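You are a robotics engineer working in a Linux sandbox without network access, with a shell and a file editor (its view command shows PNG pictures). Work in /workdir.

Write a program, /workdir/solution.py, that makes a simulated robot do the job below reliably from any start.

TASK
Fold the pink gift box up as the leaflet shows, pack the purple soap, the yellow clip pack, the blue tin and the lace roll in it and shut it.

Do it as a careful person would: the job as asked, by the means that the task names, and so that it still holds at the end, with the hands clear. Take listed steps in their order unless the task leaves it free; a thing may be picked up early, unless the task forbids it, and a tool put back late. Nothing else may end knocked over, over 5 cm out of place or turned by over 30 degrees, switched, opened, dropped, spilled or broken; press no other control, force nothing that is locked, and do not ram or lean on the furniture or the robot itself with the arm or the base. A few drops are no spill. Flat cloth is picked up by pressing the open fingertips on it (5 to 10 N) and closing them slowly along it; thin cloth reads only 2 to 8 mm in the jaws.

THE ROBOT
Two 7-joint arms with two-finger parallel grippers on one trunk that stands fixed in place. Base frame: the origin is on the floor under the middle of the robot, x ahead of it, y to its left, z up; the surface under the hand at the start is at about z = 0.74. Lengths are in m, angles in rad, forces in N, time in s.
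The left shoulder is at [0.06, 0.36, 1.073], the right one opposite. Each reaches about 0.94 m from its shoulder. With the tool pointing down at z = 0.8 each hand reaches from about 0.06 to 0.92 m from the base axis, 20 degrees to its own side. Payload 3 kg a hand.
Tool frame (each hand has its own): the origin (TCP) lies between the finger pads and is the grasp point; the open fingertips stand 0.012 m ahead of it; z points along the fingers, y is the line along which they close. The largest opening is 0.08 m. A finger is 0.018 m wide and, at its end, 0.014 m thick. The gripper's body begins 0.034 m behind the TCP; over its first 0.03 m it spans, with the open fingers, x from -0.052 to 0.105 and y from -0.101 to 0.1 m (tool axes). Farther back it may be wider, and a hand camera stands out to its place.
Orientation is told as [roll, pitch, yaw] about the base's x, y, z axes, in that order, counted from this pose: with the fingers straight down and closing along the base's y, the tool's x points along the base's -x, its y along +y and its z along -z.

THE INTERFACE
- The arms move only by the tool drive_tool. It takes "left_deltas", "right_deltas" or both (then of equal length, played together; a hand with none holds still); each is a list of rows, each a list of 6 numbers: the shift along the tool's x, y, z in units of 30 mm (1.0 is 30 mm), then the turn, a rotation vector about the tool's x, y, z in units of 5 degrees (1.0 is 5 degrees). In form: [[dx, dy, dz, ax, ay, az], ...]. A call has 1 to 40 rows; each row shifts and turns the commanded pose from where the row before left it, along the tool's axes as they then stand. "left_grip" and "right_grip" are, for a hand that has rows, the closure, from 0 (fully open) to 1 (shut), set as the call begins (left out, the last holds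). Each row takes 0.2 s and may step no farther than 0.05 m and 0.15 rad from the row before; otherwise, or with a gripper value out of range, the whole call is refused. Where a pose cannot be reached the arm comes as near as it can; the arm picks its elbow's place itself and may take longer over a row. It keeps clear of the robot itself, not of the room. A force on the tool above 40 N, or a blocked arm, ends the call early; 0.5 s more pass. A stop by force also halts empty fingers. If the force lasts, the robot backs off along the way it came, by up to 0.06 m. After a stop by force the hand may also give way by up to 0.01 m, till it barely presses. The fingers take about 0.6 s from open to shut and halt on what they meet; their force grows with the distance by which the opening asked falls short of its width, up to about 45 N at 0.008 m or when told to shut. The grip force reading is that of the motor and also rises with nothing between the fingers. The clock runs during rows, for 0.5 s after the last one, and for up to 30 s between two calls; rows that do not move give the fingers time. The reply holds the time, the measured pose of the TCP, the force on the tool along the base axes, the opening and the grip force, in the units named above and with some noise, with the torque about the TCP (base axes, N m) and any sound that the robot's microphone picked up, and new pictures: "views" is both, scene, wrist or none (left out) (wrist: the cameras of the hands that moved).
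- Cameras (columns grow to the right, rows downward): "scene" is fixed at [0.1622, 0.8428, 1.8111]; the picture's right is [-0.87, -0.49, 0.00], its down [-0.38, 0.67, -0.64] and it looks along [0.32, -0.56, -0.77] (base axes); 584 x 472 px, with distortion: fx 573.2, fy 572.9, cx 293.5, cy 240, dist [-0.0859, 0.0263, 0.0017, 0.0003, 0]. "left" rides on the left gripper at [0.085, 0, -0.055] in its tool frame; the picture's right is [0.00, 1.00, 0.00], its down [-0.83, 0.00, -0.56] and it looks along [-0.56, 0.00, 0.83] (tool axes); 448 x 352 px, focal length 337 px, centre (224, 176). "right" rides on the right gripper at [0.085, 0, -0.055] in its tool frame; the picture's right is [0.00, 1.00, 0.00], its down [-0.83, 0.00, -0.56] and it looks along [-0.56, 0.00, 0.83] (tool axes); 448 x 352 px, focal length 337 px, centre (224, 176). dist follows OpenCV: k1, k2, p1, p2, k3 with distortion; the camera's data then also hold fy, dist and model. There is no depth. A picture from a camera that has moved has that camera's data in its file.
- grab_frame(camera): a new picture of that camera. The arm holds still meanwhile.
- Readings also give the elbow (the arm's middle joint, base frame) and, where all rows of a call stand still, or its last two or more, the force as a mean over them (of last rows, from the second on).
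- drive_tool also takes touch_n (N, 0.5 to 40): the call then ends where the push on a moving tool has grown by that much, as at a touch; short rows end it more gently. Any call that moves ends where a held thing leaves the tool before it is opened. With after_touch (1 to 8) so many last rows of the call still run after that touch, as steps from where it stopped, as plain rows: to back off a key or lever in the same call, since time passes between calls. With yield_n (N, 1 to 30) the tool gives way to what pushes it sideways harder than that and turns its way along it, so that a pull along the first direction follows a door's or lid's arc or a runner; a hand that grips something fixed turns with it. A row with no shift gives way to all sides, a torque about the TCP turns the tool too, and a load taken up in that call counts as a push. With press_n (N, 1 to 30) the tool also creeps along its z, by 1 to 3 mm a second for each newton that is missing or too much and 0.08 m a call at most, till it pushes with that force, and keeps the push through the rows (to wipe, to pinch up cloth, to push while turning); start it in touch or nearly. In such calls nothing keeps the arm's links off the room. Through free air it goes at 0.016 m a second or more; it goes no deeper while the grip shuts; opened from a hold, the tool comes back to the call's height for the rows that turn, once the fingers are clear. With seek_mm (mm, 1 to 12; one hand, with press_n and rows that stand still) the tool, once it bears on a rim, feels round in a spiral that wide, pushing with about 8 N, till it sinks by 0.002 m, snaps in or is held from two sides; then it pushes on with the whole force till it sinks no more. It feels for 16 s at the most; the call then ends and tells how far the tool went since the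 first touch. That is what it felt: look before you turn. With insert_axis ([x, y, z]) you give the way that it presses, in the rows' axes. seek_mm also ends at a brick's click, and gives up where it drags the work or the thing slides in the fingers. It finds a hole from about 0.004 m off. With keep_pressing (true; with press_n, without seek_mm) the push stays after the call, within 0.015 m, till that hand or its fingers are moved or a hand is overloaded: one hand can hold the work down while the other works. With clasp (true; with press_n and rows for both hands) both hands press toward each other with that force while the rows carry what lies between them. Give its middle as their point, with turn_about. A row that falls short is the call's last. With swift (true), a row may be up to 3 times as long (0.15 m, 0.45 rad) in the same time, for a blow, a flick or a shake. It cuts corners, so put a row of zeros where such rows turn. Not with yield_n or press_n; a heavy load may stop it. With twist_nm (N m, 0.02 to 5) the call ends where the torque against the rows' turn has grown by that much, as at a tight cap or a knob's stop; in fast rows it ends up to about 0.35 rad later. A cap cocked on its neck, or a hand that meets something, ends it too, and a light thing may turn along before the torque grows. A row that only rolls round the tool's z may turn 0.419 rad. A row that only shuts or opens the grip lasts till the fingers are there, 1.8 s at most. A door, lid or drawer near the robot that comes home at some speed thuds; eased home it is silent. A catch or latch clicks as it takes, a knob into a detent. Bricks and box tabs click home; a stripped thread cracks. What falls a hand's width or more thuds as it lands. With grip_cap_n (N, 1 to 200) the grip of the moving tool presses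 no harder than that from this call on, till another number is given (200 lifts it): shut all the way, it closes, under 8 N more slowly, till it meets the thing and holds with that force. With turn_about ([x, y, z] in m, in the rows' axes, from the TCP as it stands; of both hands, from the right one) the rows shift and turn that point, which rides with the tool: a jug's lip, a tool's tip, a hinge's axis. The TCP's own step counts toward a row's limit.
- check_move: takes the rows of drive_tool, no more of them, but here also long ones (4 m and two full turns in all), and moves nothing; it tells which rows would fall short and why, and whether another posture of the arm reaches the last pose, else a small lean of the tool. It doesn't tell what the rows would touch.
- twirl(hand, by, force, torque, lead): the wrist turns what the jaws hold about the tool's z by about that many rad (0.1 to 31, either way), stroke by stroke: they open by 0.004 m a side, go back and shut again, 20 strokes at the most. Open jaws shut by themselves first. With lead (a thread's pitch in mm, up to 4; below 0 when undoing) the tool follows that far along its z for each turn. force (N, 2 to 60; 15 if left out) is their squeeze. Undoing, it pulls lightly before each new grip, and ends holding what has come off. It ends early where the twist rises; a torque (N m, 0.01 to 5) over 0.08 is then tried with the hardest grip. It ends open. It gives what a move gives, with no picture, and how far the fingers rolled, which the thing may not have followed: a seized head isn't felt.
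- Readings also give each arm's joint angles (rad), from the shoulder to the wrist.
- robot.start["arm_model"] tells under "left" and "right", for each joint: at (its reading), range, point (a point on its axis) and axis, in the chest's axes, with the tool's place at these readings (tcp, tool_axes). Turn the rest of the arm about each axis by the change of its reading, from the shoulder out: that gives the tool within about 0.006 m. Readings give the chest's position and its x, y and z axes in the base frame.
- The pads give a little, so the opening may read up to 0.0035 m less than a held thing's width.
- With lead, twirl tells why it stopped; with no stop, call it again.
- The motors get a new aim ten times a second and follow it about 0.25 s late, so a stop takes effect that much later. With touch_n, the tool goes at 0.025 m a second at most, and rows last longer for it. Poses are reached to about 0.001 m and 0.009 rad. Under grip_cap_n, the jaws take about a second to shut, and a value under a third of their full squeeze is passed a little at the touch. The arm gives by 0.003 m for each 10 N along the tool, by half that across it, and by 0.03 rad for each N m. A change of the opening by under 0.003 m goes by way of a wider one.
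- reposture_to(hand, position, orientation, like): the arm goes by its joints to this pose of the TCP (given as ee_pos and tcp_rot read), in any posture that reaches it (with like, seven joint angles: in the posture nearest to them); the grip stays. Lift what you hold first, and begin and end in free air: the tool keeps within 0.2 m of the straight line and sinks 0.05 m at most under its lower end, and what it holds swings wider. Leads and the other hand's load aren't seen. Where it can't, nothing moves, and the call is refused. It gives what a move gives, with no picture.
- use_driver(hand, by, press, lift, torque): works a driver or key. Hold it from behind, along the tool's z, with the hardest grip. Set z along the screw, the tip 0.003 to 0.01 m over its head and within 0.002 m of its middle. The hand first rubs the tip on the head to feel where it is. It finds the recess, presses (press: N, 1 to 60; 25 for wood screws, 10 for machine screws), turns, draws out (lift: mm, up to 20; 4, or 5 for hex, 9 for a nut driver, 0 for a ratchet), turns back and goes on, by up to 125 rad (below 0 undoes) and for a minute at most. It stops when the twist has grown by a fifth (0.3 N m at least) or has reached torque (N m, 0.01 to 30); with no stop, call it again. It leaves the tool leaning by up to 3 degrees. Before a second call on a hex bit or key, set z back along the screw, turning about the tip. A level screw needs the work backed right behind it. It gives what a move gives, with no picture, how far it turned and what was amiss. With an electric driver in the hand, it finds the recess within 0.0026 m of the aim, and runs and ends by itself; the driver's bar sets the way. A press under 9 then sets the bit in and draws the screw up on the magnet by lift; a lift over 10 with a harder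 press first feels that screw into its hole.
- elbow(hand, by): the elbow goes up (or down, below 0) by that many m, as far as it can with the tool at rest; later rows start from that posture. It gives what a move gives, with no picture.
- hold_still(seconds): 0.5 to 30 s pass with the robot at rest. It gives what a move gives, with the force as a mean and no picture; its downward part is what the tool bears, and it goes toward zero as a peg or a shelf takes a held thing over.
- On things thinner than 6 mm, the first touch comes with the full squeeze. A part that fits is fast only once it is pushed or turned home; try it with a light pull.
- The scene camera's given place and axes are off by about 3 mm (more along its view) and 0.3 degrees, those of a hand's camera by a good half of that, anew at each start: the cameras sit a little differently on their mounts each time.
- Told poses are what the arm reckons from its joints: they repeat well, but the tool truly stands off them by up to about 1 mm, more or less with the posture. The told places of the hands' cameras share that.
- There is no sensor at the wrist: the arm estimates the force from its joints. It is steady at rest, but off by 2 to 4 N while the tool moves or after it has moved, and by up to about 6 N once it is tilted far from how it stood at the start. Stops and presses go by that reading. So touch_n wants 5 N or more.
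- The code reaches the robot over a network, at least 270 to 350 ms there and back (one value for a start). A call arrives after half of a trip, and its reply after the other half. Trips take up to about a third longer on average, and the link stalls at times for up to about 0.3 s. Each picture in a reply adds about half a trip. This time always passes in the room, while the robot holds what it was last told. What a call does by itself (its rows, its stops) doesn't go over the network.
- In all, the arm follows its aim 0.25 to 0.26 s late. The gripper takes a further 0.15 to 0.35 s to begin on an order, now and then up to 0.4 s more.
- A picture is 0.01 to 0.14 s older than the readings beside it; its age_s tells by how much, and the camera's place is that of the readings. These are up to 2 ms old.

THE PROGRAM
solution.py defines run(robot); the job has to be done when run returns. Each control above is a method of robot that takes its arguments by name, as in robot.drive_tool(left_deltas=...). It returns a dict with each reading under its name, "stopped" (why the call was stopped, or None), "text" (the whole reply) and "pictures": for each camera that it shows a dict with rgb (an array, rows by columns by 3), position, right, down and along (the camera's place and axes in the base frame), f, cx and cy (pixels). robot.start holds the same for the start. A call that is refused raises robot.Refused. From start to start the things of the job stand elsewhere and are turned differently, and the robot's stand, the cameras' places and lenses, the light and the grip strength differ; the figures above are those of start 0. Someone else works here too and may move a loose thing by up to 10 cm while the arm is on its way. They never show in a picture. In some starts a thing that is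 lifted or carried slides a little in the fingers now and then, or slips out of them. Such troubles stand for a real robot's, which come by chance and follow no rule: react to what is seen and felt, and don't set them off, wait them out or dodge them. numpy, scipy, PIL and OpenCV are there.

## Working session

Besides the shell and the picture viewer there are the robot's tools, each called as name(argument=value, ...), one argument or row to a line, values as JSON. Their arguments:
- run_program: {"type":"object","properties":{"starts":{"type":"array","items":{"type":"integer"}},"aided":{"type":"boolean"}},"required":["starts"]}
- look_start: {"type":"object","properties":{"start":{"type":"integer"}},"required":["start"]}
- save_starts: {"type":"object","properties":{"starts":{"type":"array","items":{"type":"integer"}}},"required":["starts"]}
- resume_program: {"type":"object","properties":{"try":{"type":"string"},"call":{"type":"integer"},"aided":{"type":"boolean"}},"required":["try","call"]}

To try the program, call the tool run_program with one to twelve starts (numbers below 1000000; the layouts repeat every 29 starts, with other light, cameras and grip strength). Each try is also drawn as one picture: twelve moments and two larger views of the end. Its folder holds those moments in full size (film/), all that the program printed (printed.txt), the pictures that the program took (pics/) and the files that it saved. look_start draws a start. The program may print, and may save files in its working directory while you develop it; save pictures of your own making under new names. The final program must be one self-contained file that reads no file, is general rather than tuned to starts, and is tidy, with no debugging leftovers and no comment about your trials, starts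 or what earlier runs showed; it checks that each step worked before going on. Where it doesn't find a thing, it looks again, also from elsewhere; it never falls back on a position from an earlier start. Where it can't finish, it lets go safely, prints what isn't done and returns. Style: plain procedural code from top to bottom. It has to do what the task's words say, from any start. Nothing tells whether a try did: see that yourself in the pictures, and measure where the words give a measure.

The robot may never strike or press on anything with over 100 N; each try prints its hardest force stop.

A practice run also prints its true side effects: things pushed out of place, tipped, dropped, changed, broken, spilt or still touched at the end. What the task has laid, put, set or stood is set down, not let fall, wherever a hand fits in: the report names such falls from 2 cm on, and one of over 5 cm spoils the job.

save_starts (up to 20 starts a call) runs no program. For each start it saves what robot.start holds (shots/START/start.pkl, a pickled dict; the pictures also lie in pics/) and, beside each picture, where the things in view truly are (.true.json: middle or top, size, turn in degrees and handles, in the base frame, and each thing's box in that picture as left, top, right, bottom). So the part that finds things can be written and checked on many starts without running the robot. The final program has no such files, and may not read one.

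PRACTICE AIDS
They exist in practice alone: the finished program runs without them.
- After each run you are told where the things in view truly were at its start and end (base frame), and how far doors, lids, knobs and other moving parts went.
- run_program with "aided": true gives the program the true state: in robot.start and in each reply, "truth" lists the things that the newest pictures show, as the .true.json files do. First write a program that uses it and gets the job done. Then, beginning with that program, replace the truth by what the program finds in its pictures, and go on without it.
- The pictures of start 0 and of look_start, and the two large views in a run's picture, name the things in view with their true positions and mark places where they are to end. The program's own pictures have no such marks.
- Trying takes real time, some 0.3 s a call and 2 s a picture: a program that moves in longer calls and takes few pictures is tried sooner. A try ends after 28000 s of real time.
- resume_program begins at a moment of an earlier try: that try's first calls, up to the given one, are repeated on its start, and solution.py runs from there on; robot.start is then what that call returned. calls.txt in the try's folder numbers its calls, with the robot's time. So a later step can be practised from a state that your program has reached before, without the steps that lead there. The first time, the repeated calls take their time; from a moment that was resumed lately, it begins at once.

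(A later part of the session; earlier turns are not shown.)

```bash
cd /workdir; ls; cat lib0.py
```

```text
e1.py
e10.py
e2.py
e3.py
e4.py
e5.py
e6.py
e7.py
e8.py
e9.py
last.sh
lib0.py
pics
runs
shots
solution.py
start0
tmp
import numpy as np, cv2, pickle
from scipy.spatial.transform import Rotation as Rot
np.set_printoptions(precision=1,suppress=True,linewidth=200)
R0=np.diag([-1.,1.,-1.])
def Rz(a): return Rot.from_euler('z',a,degrees=True).as_matrix()
def Ry(a): return Rot.from_euler('y',a,degrees=True).as_matrix()
def Rx(a): return Rot.from_euler('x',a,degrees=True).as_matrix()
def pose(r,h):
    return np.array(r[h+'_ee_pos']), Rot.from_euler('xyz',r[h+'_tcp_rot']).as_matrix()@R0
def rows_between(p,R,q,Q,step=0.04,turn=0.13,n=None):
    rv=Rot.from_matrix(R.T@Q).as_rotvec()
    if n is None: n=max(1,int(np.ceil(max(np.linalg.norm(q-p)/step,np.linalg.norm(rv)/turn))))
    out=[];Rk=R
    dR=Rot.from_rotvec(rv/n).as_matrix()
    for k in range(n):
        out.append(list(Rk.T@(q-p)/n/0.03)+list(np.degrees(rv/n)/5)); Rk=Rk@dR
    return out
def rpy(r,p,y): return Rot.from_euler('xyz',[r,p,y],degrees=True).as_matrix()@R0
class G: pass
def init(robot):
    G.robot=robot; G.r=robot.start; G.T={}
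    G.cmd={h:pose(G.r,h) for h in ('left','right')}
    upd()
def upd():
    tr=G.r.get('truth')
    if tr:
        if isinstance(tr,dict): tr=tr.get('things',tr)
        G.new=[t['name'] for t in tr]
        for t in tr: G.T[t['name']]=t
def setbox(c=None,yaw=None):
    b=G.T['pink gift box']
    G.c=np.array([*(b['centre'][:2] if c is None else c),0.74]); G.B=Rz(b['yaw'] if yaw is None else yaw)
def W(u,v,z): return G.c+G.B@np.array([u,v,z])/1000
def tip(u,v,z,yaw=0,pitch=0,roll=0,at=(0,0,12)):
    Q=G.B@rpy(roll,pitch,yaw); return W(u,v,z)-Q@np.array(at)/1000,Q
def show(tag=''):
    s=f"{tag} t={G.r['time']:.1f}"
    for h in ('left','right'):
        p,R=pose(G.r,h); s+=f" | {h[0]} {G.B.T@(p+R[:,2]*0.012-G.c)*1000} F{G.B.T@np.array(G.r[h+'_wrist_force'])} o{G.r[h+'_opening']*1000:.1f}"
    if G.r['stopped']: s+=' STOP '+str(G.r['stopped'])[:400]
    for l in G.r['text'].split('\n'):
        if any(x in l for x in ('sound','heard','click','microph','thud')): s+=' '+l
    print(s)
def ang(tag='',cam='scene'):
    r=G.robot.grab_frame(camera=cam); G.r=dict(G.r,**r); upd()
    b=G.T['pink gift box']
    print('   ',tag,b['centre'],b['yaw'],b['tilt'],{k[14:]:round(G.T[k]['now']) for k in G.new if 'now' in G.T[k]})
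def go(left=None,right=None,step=0.04,turn=0.13,tag='',hold=0,**k):
    rows={}
    paths={h:(w if isinstance(w,list) else [w]) for h,w in (('left',left),('right',right)) if w is not None}
    cur={h:G.cmd[h] for h in paths}
    for i in range(max(len(w) for w in paths.values())):
        tg={h:w[min(i,len(w)-1)] for h,w in paths.items()}
        n=max(len(rows_between(*cur[h],*tg[h],step,turn)) for h in paths)
        for h in paths:
            rows.setdefault(h,[]).extend(rows_between(*cur[h],*tg[h],n=n)); cur[h]=tg[h]
    for h in rows: rows[h]+=[[0]*6]*hold
    N=len(next(iter(rows.values())))
    for a in range(0,N,40):
        G.r=G.robot.drive_tool(**{h+'_deltas':v[a:a+40] for h,v in rows.items()},**k); upd()
        if G.r['stopped']: break
    for h in paths: G.cmd[h]=pose(G.r,h) if G.r['stopped'] else cur[h]
    show(tag)
    for h in paths:
        p,R=pose(G.r,h)
        if np.linalg.norm(p-G.cmd[h][0])>0.016 or Rot.from_matrix(R.T@G.cmd[h][1]).magnitude()>0.08:
            print('SHORT',h,G.r['text'][:900]); raise SystemExit
    if G.r['stopped'] and 'touch_n' not in k and 'left the tool' not in G.r['stopped']: raise SystemExit
    return G.r
def still(h,n=2,tag='',**k):
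    G.r=G.robot.drive_tool(**{h+'_deltas':[[0]*6]*n},**k); upd(); show(tag); return G.r

def J(): print('      ',np.round(G.r['left_joint angles'],2).tolist(),np.round(G.r['right_joint angles'],2).tolist())
def chk(h,t):
    r=G.robot.check_move(**{h+'_deltas':rows_between(*G.cmd[h],*t)}); print('CHK',r['text'][:300])
def shift(h,d):
    p,R=G.cmd[h]; return p+G.B@np.array(d)/1000,R
def A(*names,cam='scene',tag=''):
    r=G.robot.grab_frame(camera=cam); G.r=dict(G.r,**r); upd()
    b=G.T['pink gift box']
    if not hasattr(G,'B'): setbox()
    print('   ',tag,'box',G.B.T@(np.array(b['centre'])-G.c)*1000,b['yaw'],b['tilt'],' '.join(AB(k)+'%.0f'%G.T[k]['now'] for k in sorted(G.new) if 'now' in G.T[k] and (abs(G.T[k]['now'])>0.6 or k[14:] in names)))
def S(a): return np.sin(np.radians(a))
def C(a): return np.cos(np.radians(a))
def wait(t): G.r=dict(G.r,**G.robot.hold_still(seconds=t))
def grip(h,w,n=3,tag='',**k): return still(h,n,tag,**{h+'_grip':float(np.clip(1-w/80,0,1))},**k)
def AB(k): return ''.join(w[0].upper() for w in k[14:].split())+'='
HB=np.array([[-20,20,-100,100,-110,-34],[-52,-20,-20,20,-80,-45],[80,105,-12,12,-77,-52],[20,85,-8,8,-95,-70],[-44,44,-44,44,-220,-107],[-9,9,-24,24,-34,12]],float)
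def _pts(b,s=7):
    g=np.stack(np.meshgrid(*[np.linspace(b[2*i],b[2*i+1],int((b[2*i+1]-b[2*i])/s)+2) for i in range(3)],indexing='ij'),-1)
    m=np.zeros(g.shape[:3],bool); m[[0,-1]]=m[:,[0,-1]]=m[:,:,[0,-1]]=True
    return g[m]
HP=np.vstack([_pts(b) for b in HB])
def clear(a,b):
    P=(HP@a[1].T+(a[0]-b[0])*1000)@b[1]
    c=(HB[:,0::2]+HB[:,1::2])/2; h=(HB[:,1::2]-HB[:,0::2])/2
    d=np.abs(P[:,None]-c)-h
    return (np.linalg.norm(np.maximum(d,0),axis=2)+np.minimum(d.max(2),0)).min()
def ori(y,z,x=None):
    y=np.array(y,float);y/=np.linalg.norm(y);z=np.array(z,float);z-=y*(y@z);z/=np.linalg.norm(z)
    return np.c_[np.cross(y,z),y,z]
def tipR(u,v,z,R,at=(0,0,12)):
    Q=G.B@R; return W(u,v,z)-Q@np.array(at)/1000,Q
def d(a): return np.array([-C(a),S(a)])
def _rect(a,b,c,e): return [(a,c),(b,c),(b,e),(a,e)]
PAN={'B':(None,None,None,_rect(-91.5,91.5,-66.6,66.6)),
 'FW':('B',(0,-66.7),(0,-1),_rect(-93,93,-115.7,-66.7)),'WT':('FW',(0,-115.7),(0,-1),_rect(-88,88,-122.2,-115.7)),
 'IW':('WT',(0,-122.2),(0,-1),_rect(-87,87,-169,-122.2)),'BW':('B',(0,66.6),(0,1),_rect(-91.5,91.5,66.6,115.5)),
 'L':('BW',(0,115.5),(0,1),_rect(-87.5,87.5,115.5,238.4)),'LF':('L',(0,238.4),(0,1),[(-82,238.4),(82,238.4),(71,280),(-71,280)])}
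for n,s in (('R',1),('L',-1)):
    m=lambda P:[(s*u,v) for u,v in P]
    PAN[n+'S']=('B',(s*91.5,0),(s,0),m(_rect(91.5,141,-64,64)))
    PAN[n+'FE']=(n+'S',(0,-63),(0,-1),m([(95,-63),(139,-63),(139,-102),(128,-123),(95,-123)]))
    PAN[n+'BE']=(n+'S',(0,63),(0,1),m([(95,63),(139,63),(139,100),(128,120),(95,120)]))
    PAN[n+'LW']=('L',(s*87.5,0),(s,0),m([(87.5,123),(100,130),(112,143),(128,167),(128,217),(87.5,232)]))
def frames(an):
    F={}
    for n,(par,p,o,_) in PAN.items():
        if par is None: F[n]=(np.eye(3),np.zeros(3)); continue
        R=Rot.from_rotvec(np.cross([*o,0],[0,0,1])*np.radians(an.get(n,0))).as_matrix(); p=np.array([*p,1.5])
        F[n]=(F[par][0]@R,F[par][0]@(p-R@p)+F[par][1])
    return F
def _samp(P):
    P=np.array(P,np.float32); lo,hi=P.min(0),P.max(0)
    g=[(u,v) for u in np.arange(lo[0],hi[0],5) for v in np.arange(lo[1],hi[1],5) if cv2.pointPolygonTest(P,(float(u),float(v)),False)>=0]
    g+=[a+(b-a)*t for a,b in zip(P,np.roll(P,1,0)) for t in np.linspace(0,1,int(np.linalg.norm(b-a)/2)+2)]
    return np.c_[np.array(g),np.full(len(g),1.5)]
SAMP={n:_samp(v[3]) for n,v in PAN.items()}
def boxclear(t,an,w=0,lim=15):
    hb=np.vstack([HB[:5]]+[[-9,9,*sorted((s*w/2,s*(w/2+t2))),z0,z1] for s in(-1,1) for t2,z0,z1 in((14,-5,12),(17,-15,-5),(21,-25,-15),(24,-34,-25))])
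    c=(hb[:,0::2]+hb[:,1::2])/2; h=(hb[:,1::2]-hb[:,0::2])/2; out={}
    for n,(R,p) in frames(an).items():
        P=((SAMP[n]@R.T+p)@G.B.T+(G.c-t[0])*1000)@t[1]
        q=np.abs(P[:,None]-c)-h; D=(np.linalg.norm(np.maximum(q,0),axis=2)+np.minimum(q.max(2),0)).min(0)-1.5
        if D.min()<lim: out[n]=(round(D.min()),(['body','block','cam','brk','l7']+['f']*8)[D.argmin()])
    return out
```

```bash
cd /workdir; cat e10.py; cat e9.py; cat e8.py; ls runs | tail -8; cat last.sh
```

```text
def run(robot):
    init(robot);A(); setbox()
    K,H='right','left'
    go(right=tip(100,120,220,270),left=tip(-200,0,150,45))
    h=lambda z: tip(-94,-38,z,0,-32)
    go(left=h(80),left_grip=1-24/80);go(left=h(54),step=0.01);go(left=h(44),step=0.003,hold=1);A()
    k=lambda v,z: tip(20,v+9,z,270)
    go(right=[k(215,200),k(215,88)],right_grip=1);A()
    P=[k(66.6+174.5*C(a)+1.5*S(a),1.5+173*S(a)-np.interp(a,(43,90),(33,10))) for a in range(43,89,3)]
    go(right=P);A()
    q=lambda a,r: k(66.6+r*C(a)+1.5*S(a),50.5+r*S(a)-1.5*C(a))
    print([round(clear(h(51),q(a,105))) for a in (120,135,150,165)])
    for a0,a1 in ((90,120),(120,144),(144,156),(156,165),(165,174),(174,180)):
        go(right=[q(a,np.interp(a,(90,180),(112,100))) for a in range(a0+3,a1+1,3)]);A()
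        if a1==144:
            go(left=[tip(-100,-38,58,0,-32),tip(-200,-20,100,0,-20)]);A()
    go(right=k(-33,48),step=0.002,hold=2);A()
    wait(6);A(cam='scene')
    go(right=k(-33,60),step=0.002);A()
    go(right=k(-33,180),step=0.01);A()
    wait(5);A()
    go(right=tip(130,0,120,180,-20),right_grip=0);A(cam='right')
def about(t,v,z,a):
    c=W(0,v,z); R=G.B@Rx(a)@G.B.T
    return c+R@(t[0]-c),R@t[1]
def run(robot):
    init(robot);A(); setbox()
    K,H='right','left'
    h=lambda z: tip(-91.5,-30-(z-28)*0.7,z,90,-35)
    k=lambda z: tip(87.5,187+(z-22)*0.53,z,270,-28)
    print([round(clear(h(28),about(k(22),66.6,1.5,a))) for a in (0,50,70,90)])
    go(left=h(80),right=k(80),right_grip=0.5,left_grip=0.5)
    go(left=h(28),right=k(22),step=0.02);go(left=h(28),right=k(22),left_grip=1,right_grip=1,hold=4);A()
    for a0,a1 in ((0,30),(30,60),(60,90)):
        go(right=[about(k(22),66.6,1.5,a) for a in range(a0+3,a1+1,3)]);A();J()
    wait(5);A()
    go(right=[about(k(22),66.6,1.5,a) for a in range(87,53,-3)]);A()
    go(left=h(28),right=about(k(22),66.6,1.5,54),left_grip=0.6,right_grip=0.6,hold=3);A()
    go(right=about(k(80),66.6,1.5,54),left=h(80));A()
    go(left=tip(-150,-100,150,90),right=tip(200,100,220,270));A()
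def flat(K,hinge,Lp,k,amax):
    go(**{K:k(Lp+12,8)})
    go(**{K:k(Lp+5,-2)},step=0.004,hold=1)
    go(**{K:k(Lp-5,-2.5)},step=0.003,hold=2,tag='preload')
    go(**{K:[k((Lp-5)*C(a),-2+0.92*(Lp-5)*S(a)) for a in range(4,45,4)]},hold=14);A()
    go(**{K:[k(Lp+2,0.5*Lp),k(Lp+6,1.5)]},step=0.01);A()
    r=Lp-9
    go(**{K:[k((Lp-1.5)*C(a),max(1.5,Lp*S(a)-11)) for a in range(15,91,5)]+[k(r*C(a)+1.5*S(a),1.5+r*S(a)-1.5*C(a)) for a in list(range(95,amax,5))+[amax]]})
    wait(6);A()
    go(**{K:[k(r*C(a)+1.5*S(a),1.5+r*S(a)-1.5*C(a)) for a in range(amax-10,95,-10)]+[k(12,r+2),k(12,70)]});A()
def wing(s,K,H):
    ky=180 if s>0 else 0; hy=180-ky
    k=lambda x,z: tip(s*(87.5+9+x),192,z,ky)
    go(**{H:tip(-s*66,192,70,hy),K:k(60,70)},left_grip=1,right_grip=1)
    go(**{H:tip(-s*66,192,8,hy)})
    go(**{H:tip(-s*66,192,-4,hy)},step=0.004,hold=1)
    flat(K,87.5,40.5,k,160)
    go(**{H:tip(-s*66,192,70,hy)})
def run(robot):
    init(robot);A(); setbox()
    K,H='right','left'
    h=lambda z: tip(0,168,z,90,-25,at=(9,0,12))
    h=lambda z: tip(0,152,z,90,-25,at=(9,0,12))
    k=lambda x,z: tip(45,238.4+9+x,z,270)
    print(clear(h(0),k(-33,9)),clear(h(0),k(40,0)),boxclear(h(0),dict(RS=90,LS=90,RBE=90,LBE=90,RLW=92,LLW=92),60))
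    go(left=tip(-150,140,110,45),right=tip(120,260,110,225))
    go(left=h(70),right=k(60,70),right_grip=1,left_grip=0.25)
    go(left=h(8),step=0.02);go(left=h(-5),step=0.004,hold=1);A()
    flat(K,238.4,41.6,k,172)
    go(left=h(80));A()
035_start2
036_start2
037_start2
038_start2
039_start2
040_start2
041_start2
042_start2
#!/bin/bash
d=$(ls -d runs/*_* | sort -V | tail -1); echo $d; cat $d/printed.txt | cut -c1-${1:-260}
```

```bash
cd /workdir; cat runs/042_start2/printed.txt | cut -c1-330; cat runs/042_start2/calls.txt | tail -45; ls runs/042_start2 runs/042_start2/*/; python3 -c "
import json
d=json.load(open('shots/2/pics/000_scene.true.json'))
for t in d['things']: print(t)
"
```

```text
     box [0. 0. 1.] -104.0 0 BW=42 FW=90 LBE=89 LLW=92 LS=90 LF=99 RBE=89 RLW=90 RS=90 WT=80
 t=461.0 | l [-199.6   -0.7  149.6] F[-1.5 -0.8 -2. ] o31.7 | r [ 99.9 120.7 220. ] F[ 0.1 -0.1  0.3] o31.6
 t=463.4 | l [-93.1 -38.2  79.9] F[-1.3  1.1 -0.4] o23.8 | r [100.  120.6 219.7] F[-0.2 -0.4  0.7] o31.6
 t=464.9 | l [-93.3 -38.1  53.9] F[-1.8  1.7 -0.2] o23.8 | r [ 99.9 120.6 219.8] F[-0.5 -1.3  0.5] o31.6
 t=466.7 | l [-93.6 -37.9  49.8] F[-1.5 -4.5 16.8] o23.8 | r [100.1 120.4 219.9] F[-0.7 -1.1  0. ] o31.6
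     box [0. 0. 2.] -104.0 0 BW=42 FW=90 LBE=89 LLW=92 LS=90 LF=99 RBE=89 RLW=90 RS=90 WT=80
 t=469.4 | l [-93.6 -37.7  49.8] F[-1.7 -1.8 17. ] o23.8 | r [ 19.8 224.   88.6] F[-0.2 -0.5  0.8] o0.0
     box [0. 0. 2.] -104.0 0 BW=42 FW=90 LBE=89 LLW=92 LS=90 LF=99 RBE=89 RLW=90 RS=90 WT=80
 t=473.9 | l [-93.7 -37.5  49.7] F[-3.2  0.3 16.2] o23.8 | r [ 20.2  83.6 163.3] F[-0.   0.2  1.3] o0.0
     box [0. 0. 2.] -104.0 0 BW=84 FW=90 LBE=89 LLW=92 LS=90 L=6 LF=100 RBE=89 RLW=90 RS=90 WT=80
[42, 24, 13, 0]
 t=477.2 | l [-93.6 -37.4  49.7] F[-0.8 -0.3 16.3] o23.8 | r [ 20.5  23.2 144.7] F[-0.2  0.5  1. ] o0.0
     box [ 0.2 -1.   2. ] -104.0 0 BW=90 FW=90 LBE=90 LLW=92 LS=90 L=29 LF=100 RBE=90 RLW=90 RS=90 WT=80
 t=480.1 | l [-94.  -37.9  49.4] F[-1.4 -2.4 16.3] o22.9 | r [ 20.5  -3.2 121.1] F[ 7.   8.7 19. ] o0.0
     box [ 1.5 -1.7  1. ] -105.0 0 BW=90 FW=90 LBE=90 LLW=92 LS=90 L=49 LF=100 RBE=90 RLW=90 RS=90 WT=81
 t=482.2 | l [-199.6  -20.8  100.5] F[ 0.4  2.  -1.4] o23.8 | r [ 19.9  -7.8 113.6] F[ 0.8 -0.9  3.4] o0.0
     box [ 1.  -3.9  1. ] -107.0 0 BW=90 FW=90 IW=98 LBE=90 LLW=91 LS=90 L=51 LF=100 RBE=90 RLW=90 RS=90 WT=81
 t=484.3 | l [-199.6  -20.8  100.5] F[ 0.1  2.1 -3.2] o23.8 | r [ 20.  -17.9  93.8] F[ 0.  -0.1  4. ] o0.0
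     box [ 2.2 -4.6  1. ] -108.0 0 BW=90 FW=90 IW=98 LLW=90 LS=90 L=64 LF=100 RBE=90 RLW=90 RS=90 WT=81
 t=486.2 | l [-199.6  -20.7  100.5] F[-0.5  0.5 -1.2] o23.8 | r [ 20.3 -22.6  78.6] F[-0.8  0.1  1.6] o0.0
     box [ 2.2 -4.6  1. ] -107.0 0 BW=90 FW=90 LBE=90 LLW=90 LS=90 L=73 LF=99 RBE=90 RLW=90 RS=90 WT=81
 t=488.1 | l [-199.6  -20.8  100.5] F[-0.9  0.9 -0.7] o23.8 | r [ 20.  -24.3  63.2] F[ 0.7 -0.7  3.4] o0.0
     box [ 2.9 -3.4  1. ] -107.0 0 BW=90 FW=90 IW=98 LLW=90 LS=90 L=83 LF=99 RBE=90 RLW=90 RS=90 WT=81
 t=489.8 | l [-199.6  -20.8  100.5] F[-0.1  0.8 -0.8] o23.8 | r [ 20.  -24.4  52.5] F[-0.3  0.4  2.1] o0.0
     box [ 2.7 -2.4  1. ] -107.0 0 BW=90 FW=90 IW=98 LLW=90 LS=90 L=89 LF=99 RBE=90 RLW=90 RS=90 WT=81
 t=492.1 | l [-199.6  -20.8  100.5] F[-1.8  2.  -0.9] o23.8 | r [ 19.9 -24.3  48.8] F[-0.3  0.4  2.9] o0.0
     box [ 2.7 -2.4  1. ] -107.0 0 BW=90 FW=90 IW=98 LLW=90 LS=90 L=92 LF=99 RBE=90 RLW=90 RS=90 WT=81
     box [ 2.7 -2.4  1. ] -107.0 0 BW=90 FW=90 IW=98 LLW=90 LS=90 L=92 LF=99 RBE=90 RLW=90 RS=90 WT=81
 t=502.2 | l [-199.6  -20.8  100.5] F[-0.6  0.  -1.9] o23.8 | r [ 20.2 -23.6  60.3] F[ 0.  -0.5  0.8] o0.0
     box [ 2.9 -3.4  1. ] -108.0 0 BW=88 FW=90 IW=98 LLW=90 LS=90 L=86 LF=99 RBE=90 RLW=90 RS=90 WT=81
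 t=505.9 | l [-199.6  -20.7  100.4] F[-0.1  2.  -1.4] o23.8 | r [ 20.8 -23.6 179.4] F[-0.4  0.4  0.9] o0.0
     box [  0.2 -42.2   1. ] -110.0 0 BW=52 IW=98 LBE=89 LLW=90 LS=90 L=55 LF=99 RBE=88 RLW=90 RS=90 WT=81
     box [  0.2 -42.2   1. ] -110.0 0 BW=52 IW=98 LBE=89 LLW=90 LS=90 L=55 LF=99 RBE=88 RLW=90 RS=90 WT=81
 t=516.2 | l [-199.7  -20.9  100.5] F[ 0.   0.2 -2.1] o23.8 | r [129.    2.9 125.7] F[-5.7  1.8 12.5] o80.0
     box [ 68.9 -44.7  12. ] -126.0 9 BW=9 FW=90 IW=98 LBE=89 LLW=90 L=94 LF=99 RBE=89 RLW=90 RS=90 WT=81
216 443.3 s grab_frame
217 449.3 s hold_still
218 449.6 s grab_frame
219 453.2 s drive_tool
220 453.5 s grab_frame
221 455.7 s drive_tool
222 456.1 s grab_frame
223 457.6 s drive_tool
224 457.9 s grab_frame
225 458.4 s grab_frame
226 461.0 s drive_tool
227 463.4 s drive_tool
228 464.9 s drive_tool
229 466.7 s drive_tool
230 467.1 s grab_frame
231 469.4 s drive_tool
232 469.7 s grab_frame
233 473.9 s drive_tool
234 474.2 s grab_frame
235 477.2 s drive_tool
236 477.5 s grab_frame
237 480.1 s drive_tool
238 480.4 s grab_frame
239 482.2 s drive_tool
240 482.5 s grab_frame
241 484.3 s drive_tool
242 484.6 s grab_frame
243 486.2 s drive_tool
244 486.5 s grab_frame
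245 488.1 s drive_tool
246 488.4 s grab_frame
247 489.8 s drive_tool
248 490.1 s grab_frame
249 492.1 s drive_tool
250 492.5 s grab_frame
251 499.5 s hold_still
252 499.8 s grab_frame
253 502.2 s drive_tool
254 502.5 s grab_frame
255 505.9 s drive_tool
256 506.3 s grab_frame
257 512.3 s hold_still
258 512.6 s grab_frame
259 516.2 s drive_tool
260 516.5 s grab_frame
runs/042_start2:
calls.txt
film
film.png
pics
printed.txt
solution.py

runs/042_start2/film/:
00_458s.png
01_458s.png
02_467s.png
03_474s.png
04_480s.png
05_482s.png
06_486s.png
07_488s.png
08_492s.png
09_503s.png
10_506s.png
11_517s.png

runs/042_start2/pics/:
278_scene.json
278_scene.png
279_scene.json
279_scene.png
284_scene.json
284_scene.png
286_scene.json
286_scene.png
288_scene.json
288_scene.png
290_scene.json
290_scene.png
292_scene.json
292_scene.png
294_scene.json
294_scene.png
296_scene.json
296_scene.png
298_scene.json
298_scene.png
300_scene.json
300_scene.png
302_scene.json
302_scene.png
304_scene.json
304_scene.png
306_scene.json
306_scene.png
308_scene.json
308_scene.png
310_scene.json
310_scene.png
312_scene.json
312_scene.png
314_right.json
314_right.png
{'name': 'pink gift box', 'centre': [0.531, 0.086, 0.741], 'size': [0.183, 0.133, 0.003], 'yaw': -102.0, 'tilt': 0, 'foot_top_z': [0.74, 0.743], 'box': [228, 273, 349, 363]}
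{'name': 'purple soap', 'centre': [0.638, -0.267, 0.757], 'size': [0.044, 0.066, 0.018], 'yaw': 89.0, 'tilt': 0, 'foot_top_z': [0.748, 0.766], 'box': [318, 191, 350, 213]}
{'name': 'pink gift box inside', 'top': [0.533, 0.085, 0.743], 'size': [0.156, 0.096], 'yaw': -102.0}
{'name': 'yellow clip pack', 'centre': [0.64, -0.183, 0.756], 'size': [0.04, 0.07, 0.017], 'yaw': 89.0, 'tilt': 0, 'foot_top_z': [0.748, 0.765], 'box': [299, 206, 333, 231]}
{'name': 'blue tin', 'centre': [0.731, -0.184, 0.757], 'size': [0.048, 0.048, 0.018], 'yaw': 89.0, 'tilt': 0, 'foot_top_z': [0.748, 0.766], 'box': [274, 198, 294, 214]}
{'name': 'lace roll', 'centre': [0.729, -0.268, 0.757], 'size': [0.048, 0.048, 0.018], 'yaw': 89.0, 'tilt': 0, 'foot_top_z': [0.748, 0.766], 'box': [294, 182, 312, 199]}
{'name': 'pink gift box left back ear', 'centre': [0.644, 0.18, 0.741], 'handles': [[0.662, 0.166, 0.741]], 'moves': 'turns', 'axis': [-0.21, -0.98, 0.0], 'pivot': [0.617, 0.187, 0.741], 'now': 0.0, 'shut_open': [90.0, 0.0], 'box': [195, 306, 228, 335]}
{'name': 'pink gift box left lid wing', 'centre': [0.729, 0.151, 0.741], 'handles': [[0.743, 0.163, 0.741]], 'moves': 'turns', 'axis': [0.98, -0.21, 0.0], 'pivot': [0.723, 0.134, 0.741], 'now': 0.0, 'shut_open': [90.0, 0.0], 'box': [168, 275, 213, 306]}
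{'name': 'pink gift box back wall', 'centre': [0.62, 0.067, 0.741], 'moves': 'turns', 'axis': [-0.21, -0.98, 0.0], 'pivot': [0.596, 0.072, 0.741], 'now': -0.0, 'shut_open': [90.0, 0.0], 'box': [213, 261, 299, 320]}
{'name': 'pink gift box left side', 'centre': [0.555, 0.199, 0.741], 'moves': 'turns', 'axis': [0.98, -0.21, 0.0], 'pivot': [0.55, 0.175, 0.741], 'now': 0.0, 'shut_open': [90.0, 0.0], 'box': [208, 321, 276, 380]}
{'name': 'pink gift box lid', 'centre': [0.704, 0.049, 0.741], 'moves': 'turns', 'axis': [-0.21, -0.98, 0.0], 'pivot': [0.644, 0.062, 0.741], 'now': -0.0, 'shut_open': [90.0, 0.0], 'box': [179, 237, 281, 305]}
{'name': 'board of goods', 'centre': [0.682, -0.226, 0.744], 'size': [0.17, 0.19, 0.008], 'yaw': 89.0, 'tilt': 0, 'foot_top_z': [0.74, 0.748], 'box': [258, 182, 361, 240]}
{'name': 'pink gift box right side', 'centre': [0.507, -0.028, 0.741], 'moves': 'turns', 'axis': [-0.98, 0.21, 0.0], 'pivot': [0.512, -0.004, 0.741], 'now': 0.0, 'shut_open': [90.0, 0.0], 'box': [300, 262, 364, 306]}
{'name': 'pink gift box lid flap', 'centre': [0.784, 0.032, 0.741], 'handles': [[0.797, 0.029, 0.741]], 'moves': 'turns', 'axis': [-0.21, -0.98, 0.0], 'pivot': [0.764, 0.036, 0.741], 'now': 0.0, 'shut_open': [90.0, 0.0], 'box': [175, 232, 242, 273]}
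{'name': 'pink gift box left front ear', 'centre': [0.465, 0.218, 0.741], 'handles': [[0.44, 0.213, 0.741]], 'moves': 'turns', 'axis': [0.21, 0.98, 0.0], 'pivot': [0.493, 0.213, 0.741], 'now': -0.0, 'shut_open': [90.0, 0.0], 'box': [255, 363, 300, 399]}
{'name': 'pink gift box right back ear', 'centre': [0.596, -0.047, 0.741], 'handles': [[0.617, -0.047, 0.741]], 'moves': 'turns', 'axis': [-0.21, -0.98, 0.0], 'pivot': [0.569, -0.042, 0.741], 'now': 0.0, 'shut_open': [90.0, 0.0], 'box': [282, 253, 316, 273]}
```

```bash
cd /workdir; cat e2.py e4.py e5.py e7.py; ls tmp pics
```

```text
def side(s,amax,K,H):
    ky=180 if s>0 else 0; hy=180-ky
    k=lambda u,z: tip(s*u,0,z,ky)
    go(**{H:tip(-s*60,0,70,hy),K:k(165,70)},left_grip=1,right_grip=1)
    go(**{H:tip(-s*60,0,8,hy),K:k(160,8)})
    go(**{H:tip(-s*60,0,-4,hy),K:k(156,0.3)},step=0.004,hold=1)
    go(**{K:k(146.5,0.3)},step=0.003,hold=2,tag='preload')
    go(**{K:[k(100.5+46*C(a),0.3+0.87*46*S(a)) for a in range(4,41,4)]},hold=8)
    go(**{K:[k(152,24),k(156,3)]},step=0.01)
    go(**{K:[k(100.5+48*C(a),max(3,49*S(a)-11)) for a in range(15,91,5)]+[k(100.5+40*C(a),40*S(a)) for a in list(range(95,amax,5))+[amax]]})
    wait(6);A()
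    go(**{K:[k(100.5+40*C(a),40*S(a)) for a in range(amax-10,85,-10)]+[k(125,42),k(125,70)]})
    go(**{H:tip(-s*60,0,70,hy)})
def ear(s,e,K,H,w):
    k=lambda u,v,z=28: tip(s*u,e*v,z,90)
    f=lambda a,z=28: k(91.5+34-44*S(a),63+44*C(a),z)
    go(**{H:tip(-s*95,-e*40,75,90),K:k(175,103,75),H+'_grip':0.5,K+'_grip':1-54/80})
    go(**{H:tip(-s*95,-e*40,28,90),K:k(175,103)},step=0.02)
    go(**{H:tip(-s*91.5,-e*40,28,90),H+'_grip':1},hold=4,tag='pinch')
    go(**{K:[f(a) for a in range(-40,91,10)]});A()
    go(**{K:k(93-w/2,14)},step=0.008);A()
    grip(K,w); wait(6);A()
    grip(K,60); go(**{K:k(93-w/2,14,75),H:tip(-s*91.5,-e*40,28,90),H+'_grip':0.5},step=0.015)
    go(**{H:tip(-s*95,-e*40,75,90)});A(tag='rest')
def run(robot):
    init(robot); setbox()
    go(left=tip(-165,0,200,0),right=tip(165,0,200,180))
    side(1,137,'right','left');A();setbox()
    side(-1,137,'left','right');A();setbox()
    go(left=tip(-150,0,120,90),right=tip(150,0,120,90))
    ear(1,-1,'right','left',29);setbox()
    ear(1,1,'right','left',28);setbox()
    ear(-1,-1,'left','right',29);setbox()
    ear(-1,1,'left','right',28)
    go(left=tip(-250,0,220,90),right=tip(250,0,220,90));A()
def ear(s,e,K,H,amax=152):
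    r=49 if e<0 else 47
    y0=90 if e>0 else (270 if s>0 else -90)
    f=lambda a,z=27,du=0: tip(s*(91.5+du-r*S(a)),e*(63+r*C(a)),z,y0+s*e*a)
    h=lambda z: tip(-s*(91.5+(z-1.5)*np.tan(np.radians(10))),-e*40,z,90,22*-e,-10*s)
    go(**{H:h(90),K:tip(s*170,e*80,110,180 if s>0 else 0),H+'_grip':0.5,K+'_grip':0.5})
    go(**{K:f(0,90,4)})
    go(**{H:h(27),K:f(0,27,4)},step=0.02)
    go(**{H:h(27),H+'_grip':1,K:f(0),K+'_grip':1},hold=4,tag='pinch')
    go(**{K:[f(a) for a in np.linspace(0,amax,23)[1:]]})
    wait(7)
    go(**{K:[f(a) for a in np.linspace(amax,90,10)[1:]]})
    go(**{K:f(90),H:h(27),H+'_grip':0.6,K+'_grip':0.6},hold=2)
    go(**{K:f(90,90),H:h(90)})
    go(**{K:tip(s*170,0,110,180 if s>0 else 0)});A(tag='rest')
def run(robot):
    init(robot);A(); setbox()
    ear(1,-1,'right','left');setbox()
    ear(1,1,'right','left');setbox()
    go(right=tip(170,0,110,90),left=tip(-170,0,110,0))
    ear(-1,-1,'left','right');setbox()
    ear(-1,1,'left','right')
    go(left=tip(-200,0,150,0),right=tip(200,0,150,90));A()
def corner(b,r=40):
    a=min(92,max(0,(b-15)/1.4))
    c3=np.array([-66.7,1.5])+49*d(a)+6.5*d((a+b)/2)
    n=np.array([-S(b),-C(b)])
    if b<90:
        e=c3+47*d(b)+1.5*n
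        return e[0],max(3,e[1]-7)
    return tuple(c3+r*d(b)+1.5*n)
def run(robot):
    init(robot);A(); setbox()
    K,H='left','right'; w=46
    h=lambda z,du=0: tip(91.5+du,30,z,90,25)
    k=lambda u,v,z,w=w: tip(u,v,z,0,0,-3 if z<30 else 0,at=(0,w/2+14,12))
    go(**{H:h(90,4),K:k(15,-185,100),H+'_grip':0.5,K+'_grip':1-w/80})
    go(**{H:h(30,4),K:k(15,-180,8)},step=0.02)
    go(**{H:h(30),K:k(15,-177,0.3),H+'_grip':1},hold=4,step=0.004,tag='pinch');A()
    go(**{K:k(15,-165,0.3)},step=0.003,hold=2,tag='preload')
    go(**{K:[k(15,-122.2-43*C(a),0.3+0.87*46*S(a)) for a in range(4,69,4)]},hold=15);A()
    go(**{K:[k(15,-160,40),k(15,-178,30),k(-52,-178,3)]},step=0.01);A()
    for b0,b1 in ((15,60),(60,90),(90,140),(140,180)):
        go(**{K:[k(-52,*corner(b)) for b in range(b0+5,b1+1,5)]});A()
    v,z=corner(180)
    go(**{K:k(-52,v,38)},step=0.004);A()
    go(**{K:tip(-52,-69+15,38,0),K+'_grip':1-30/80},step=0.003,hold=2);A()
    go(**{K:tip(-52,-69+15,14,0)},step=0.004);A()
    go(**{K:tip(-52,-69+9,14,0),K+'_grip':1-18/80},step=0.002,hold=2);A()
    go(**{K:tip(-52,-63.5,14,0),K+'_grip':1},step=0.002,hold=3);A()
    grip(K,40);A()
def run(robot):
    init(robot);A(); setbox()
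    K,H='left','right'; w=46
    G.cmd[H]=tip(91.5,30,30,90,25) if False else G.cmd[H]
    k=lambda u,v,z,w=w: tip(u,v,z,0,0,0,at=(0,w/2+14,12))
    c2=np.array([-66.7,50.5])
    P=lambda R,b: k(-52,*(c2+R*d(b)+1.5*np.array([-S(b),-C(b)])))
    go(**{K:[P(R,135) for R in (40,30,20,15)]},step=0.005);A()
    go(**{K:[P(15,b) for b in (140,150,160)]},step=0.002);A()
    go(**{K:[P(15,b) for b in (170,180)]},step=0.002);A()
    for z in (50,48,46,44):
        go(**{K:k(-52,-52,z)},step=0.002,hold=2);A()
    wait(5);A()
    go(**{K:k(-52,-52,56)},step=0.002,hold=2);A()
    go(**{K:k(-52,-20,60)},step=0.006);A()
    go(**{K:k(-52,-20,38)},step=0.004);A()
    go(**{K:tip(-52,-69+15,38,0),K+'_grip':1-30/80},step=0.003,hold=2);A()
    go(**{K:tip(-52,-69+15,14,0)},step=0.004);A()
    go(**{K:tip(-52,-69+9,14,0),K+'_grip':1-18/80},step=0.002,hold=2);A()
    go(**{K:tip(-52,-63.5,14,0),K+'_grip':1},step=0.002,hold=3);A()
    grip(K,40);A()
pics:

tmp:
c1.py
geo.py
h.py
lay.py
m0.png
m1.png
mont.py
ortho.py
top.py
z.png
```

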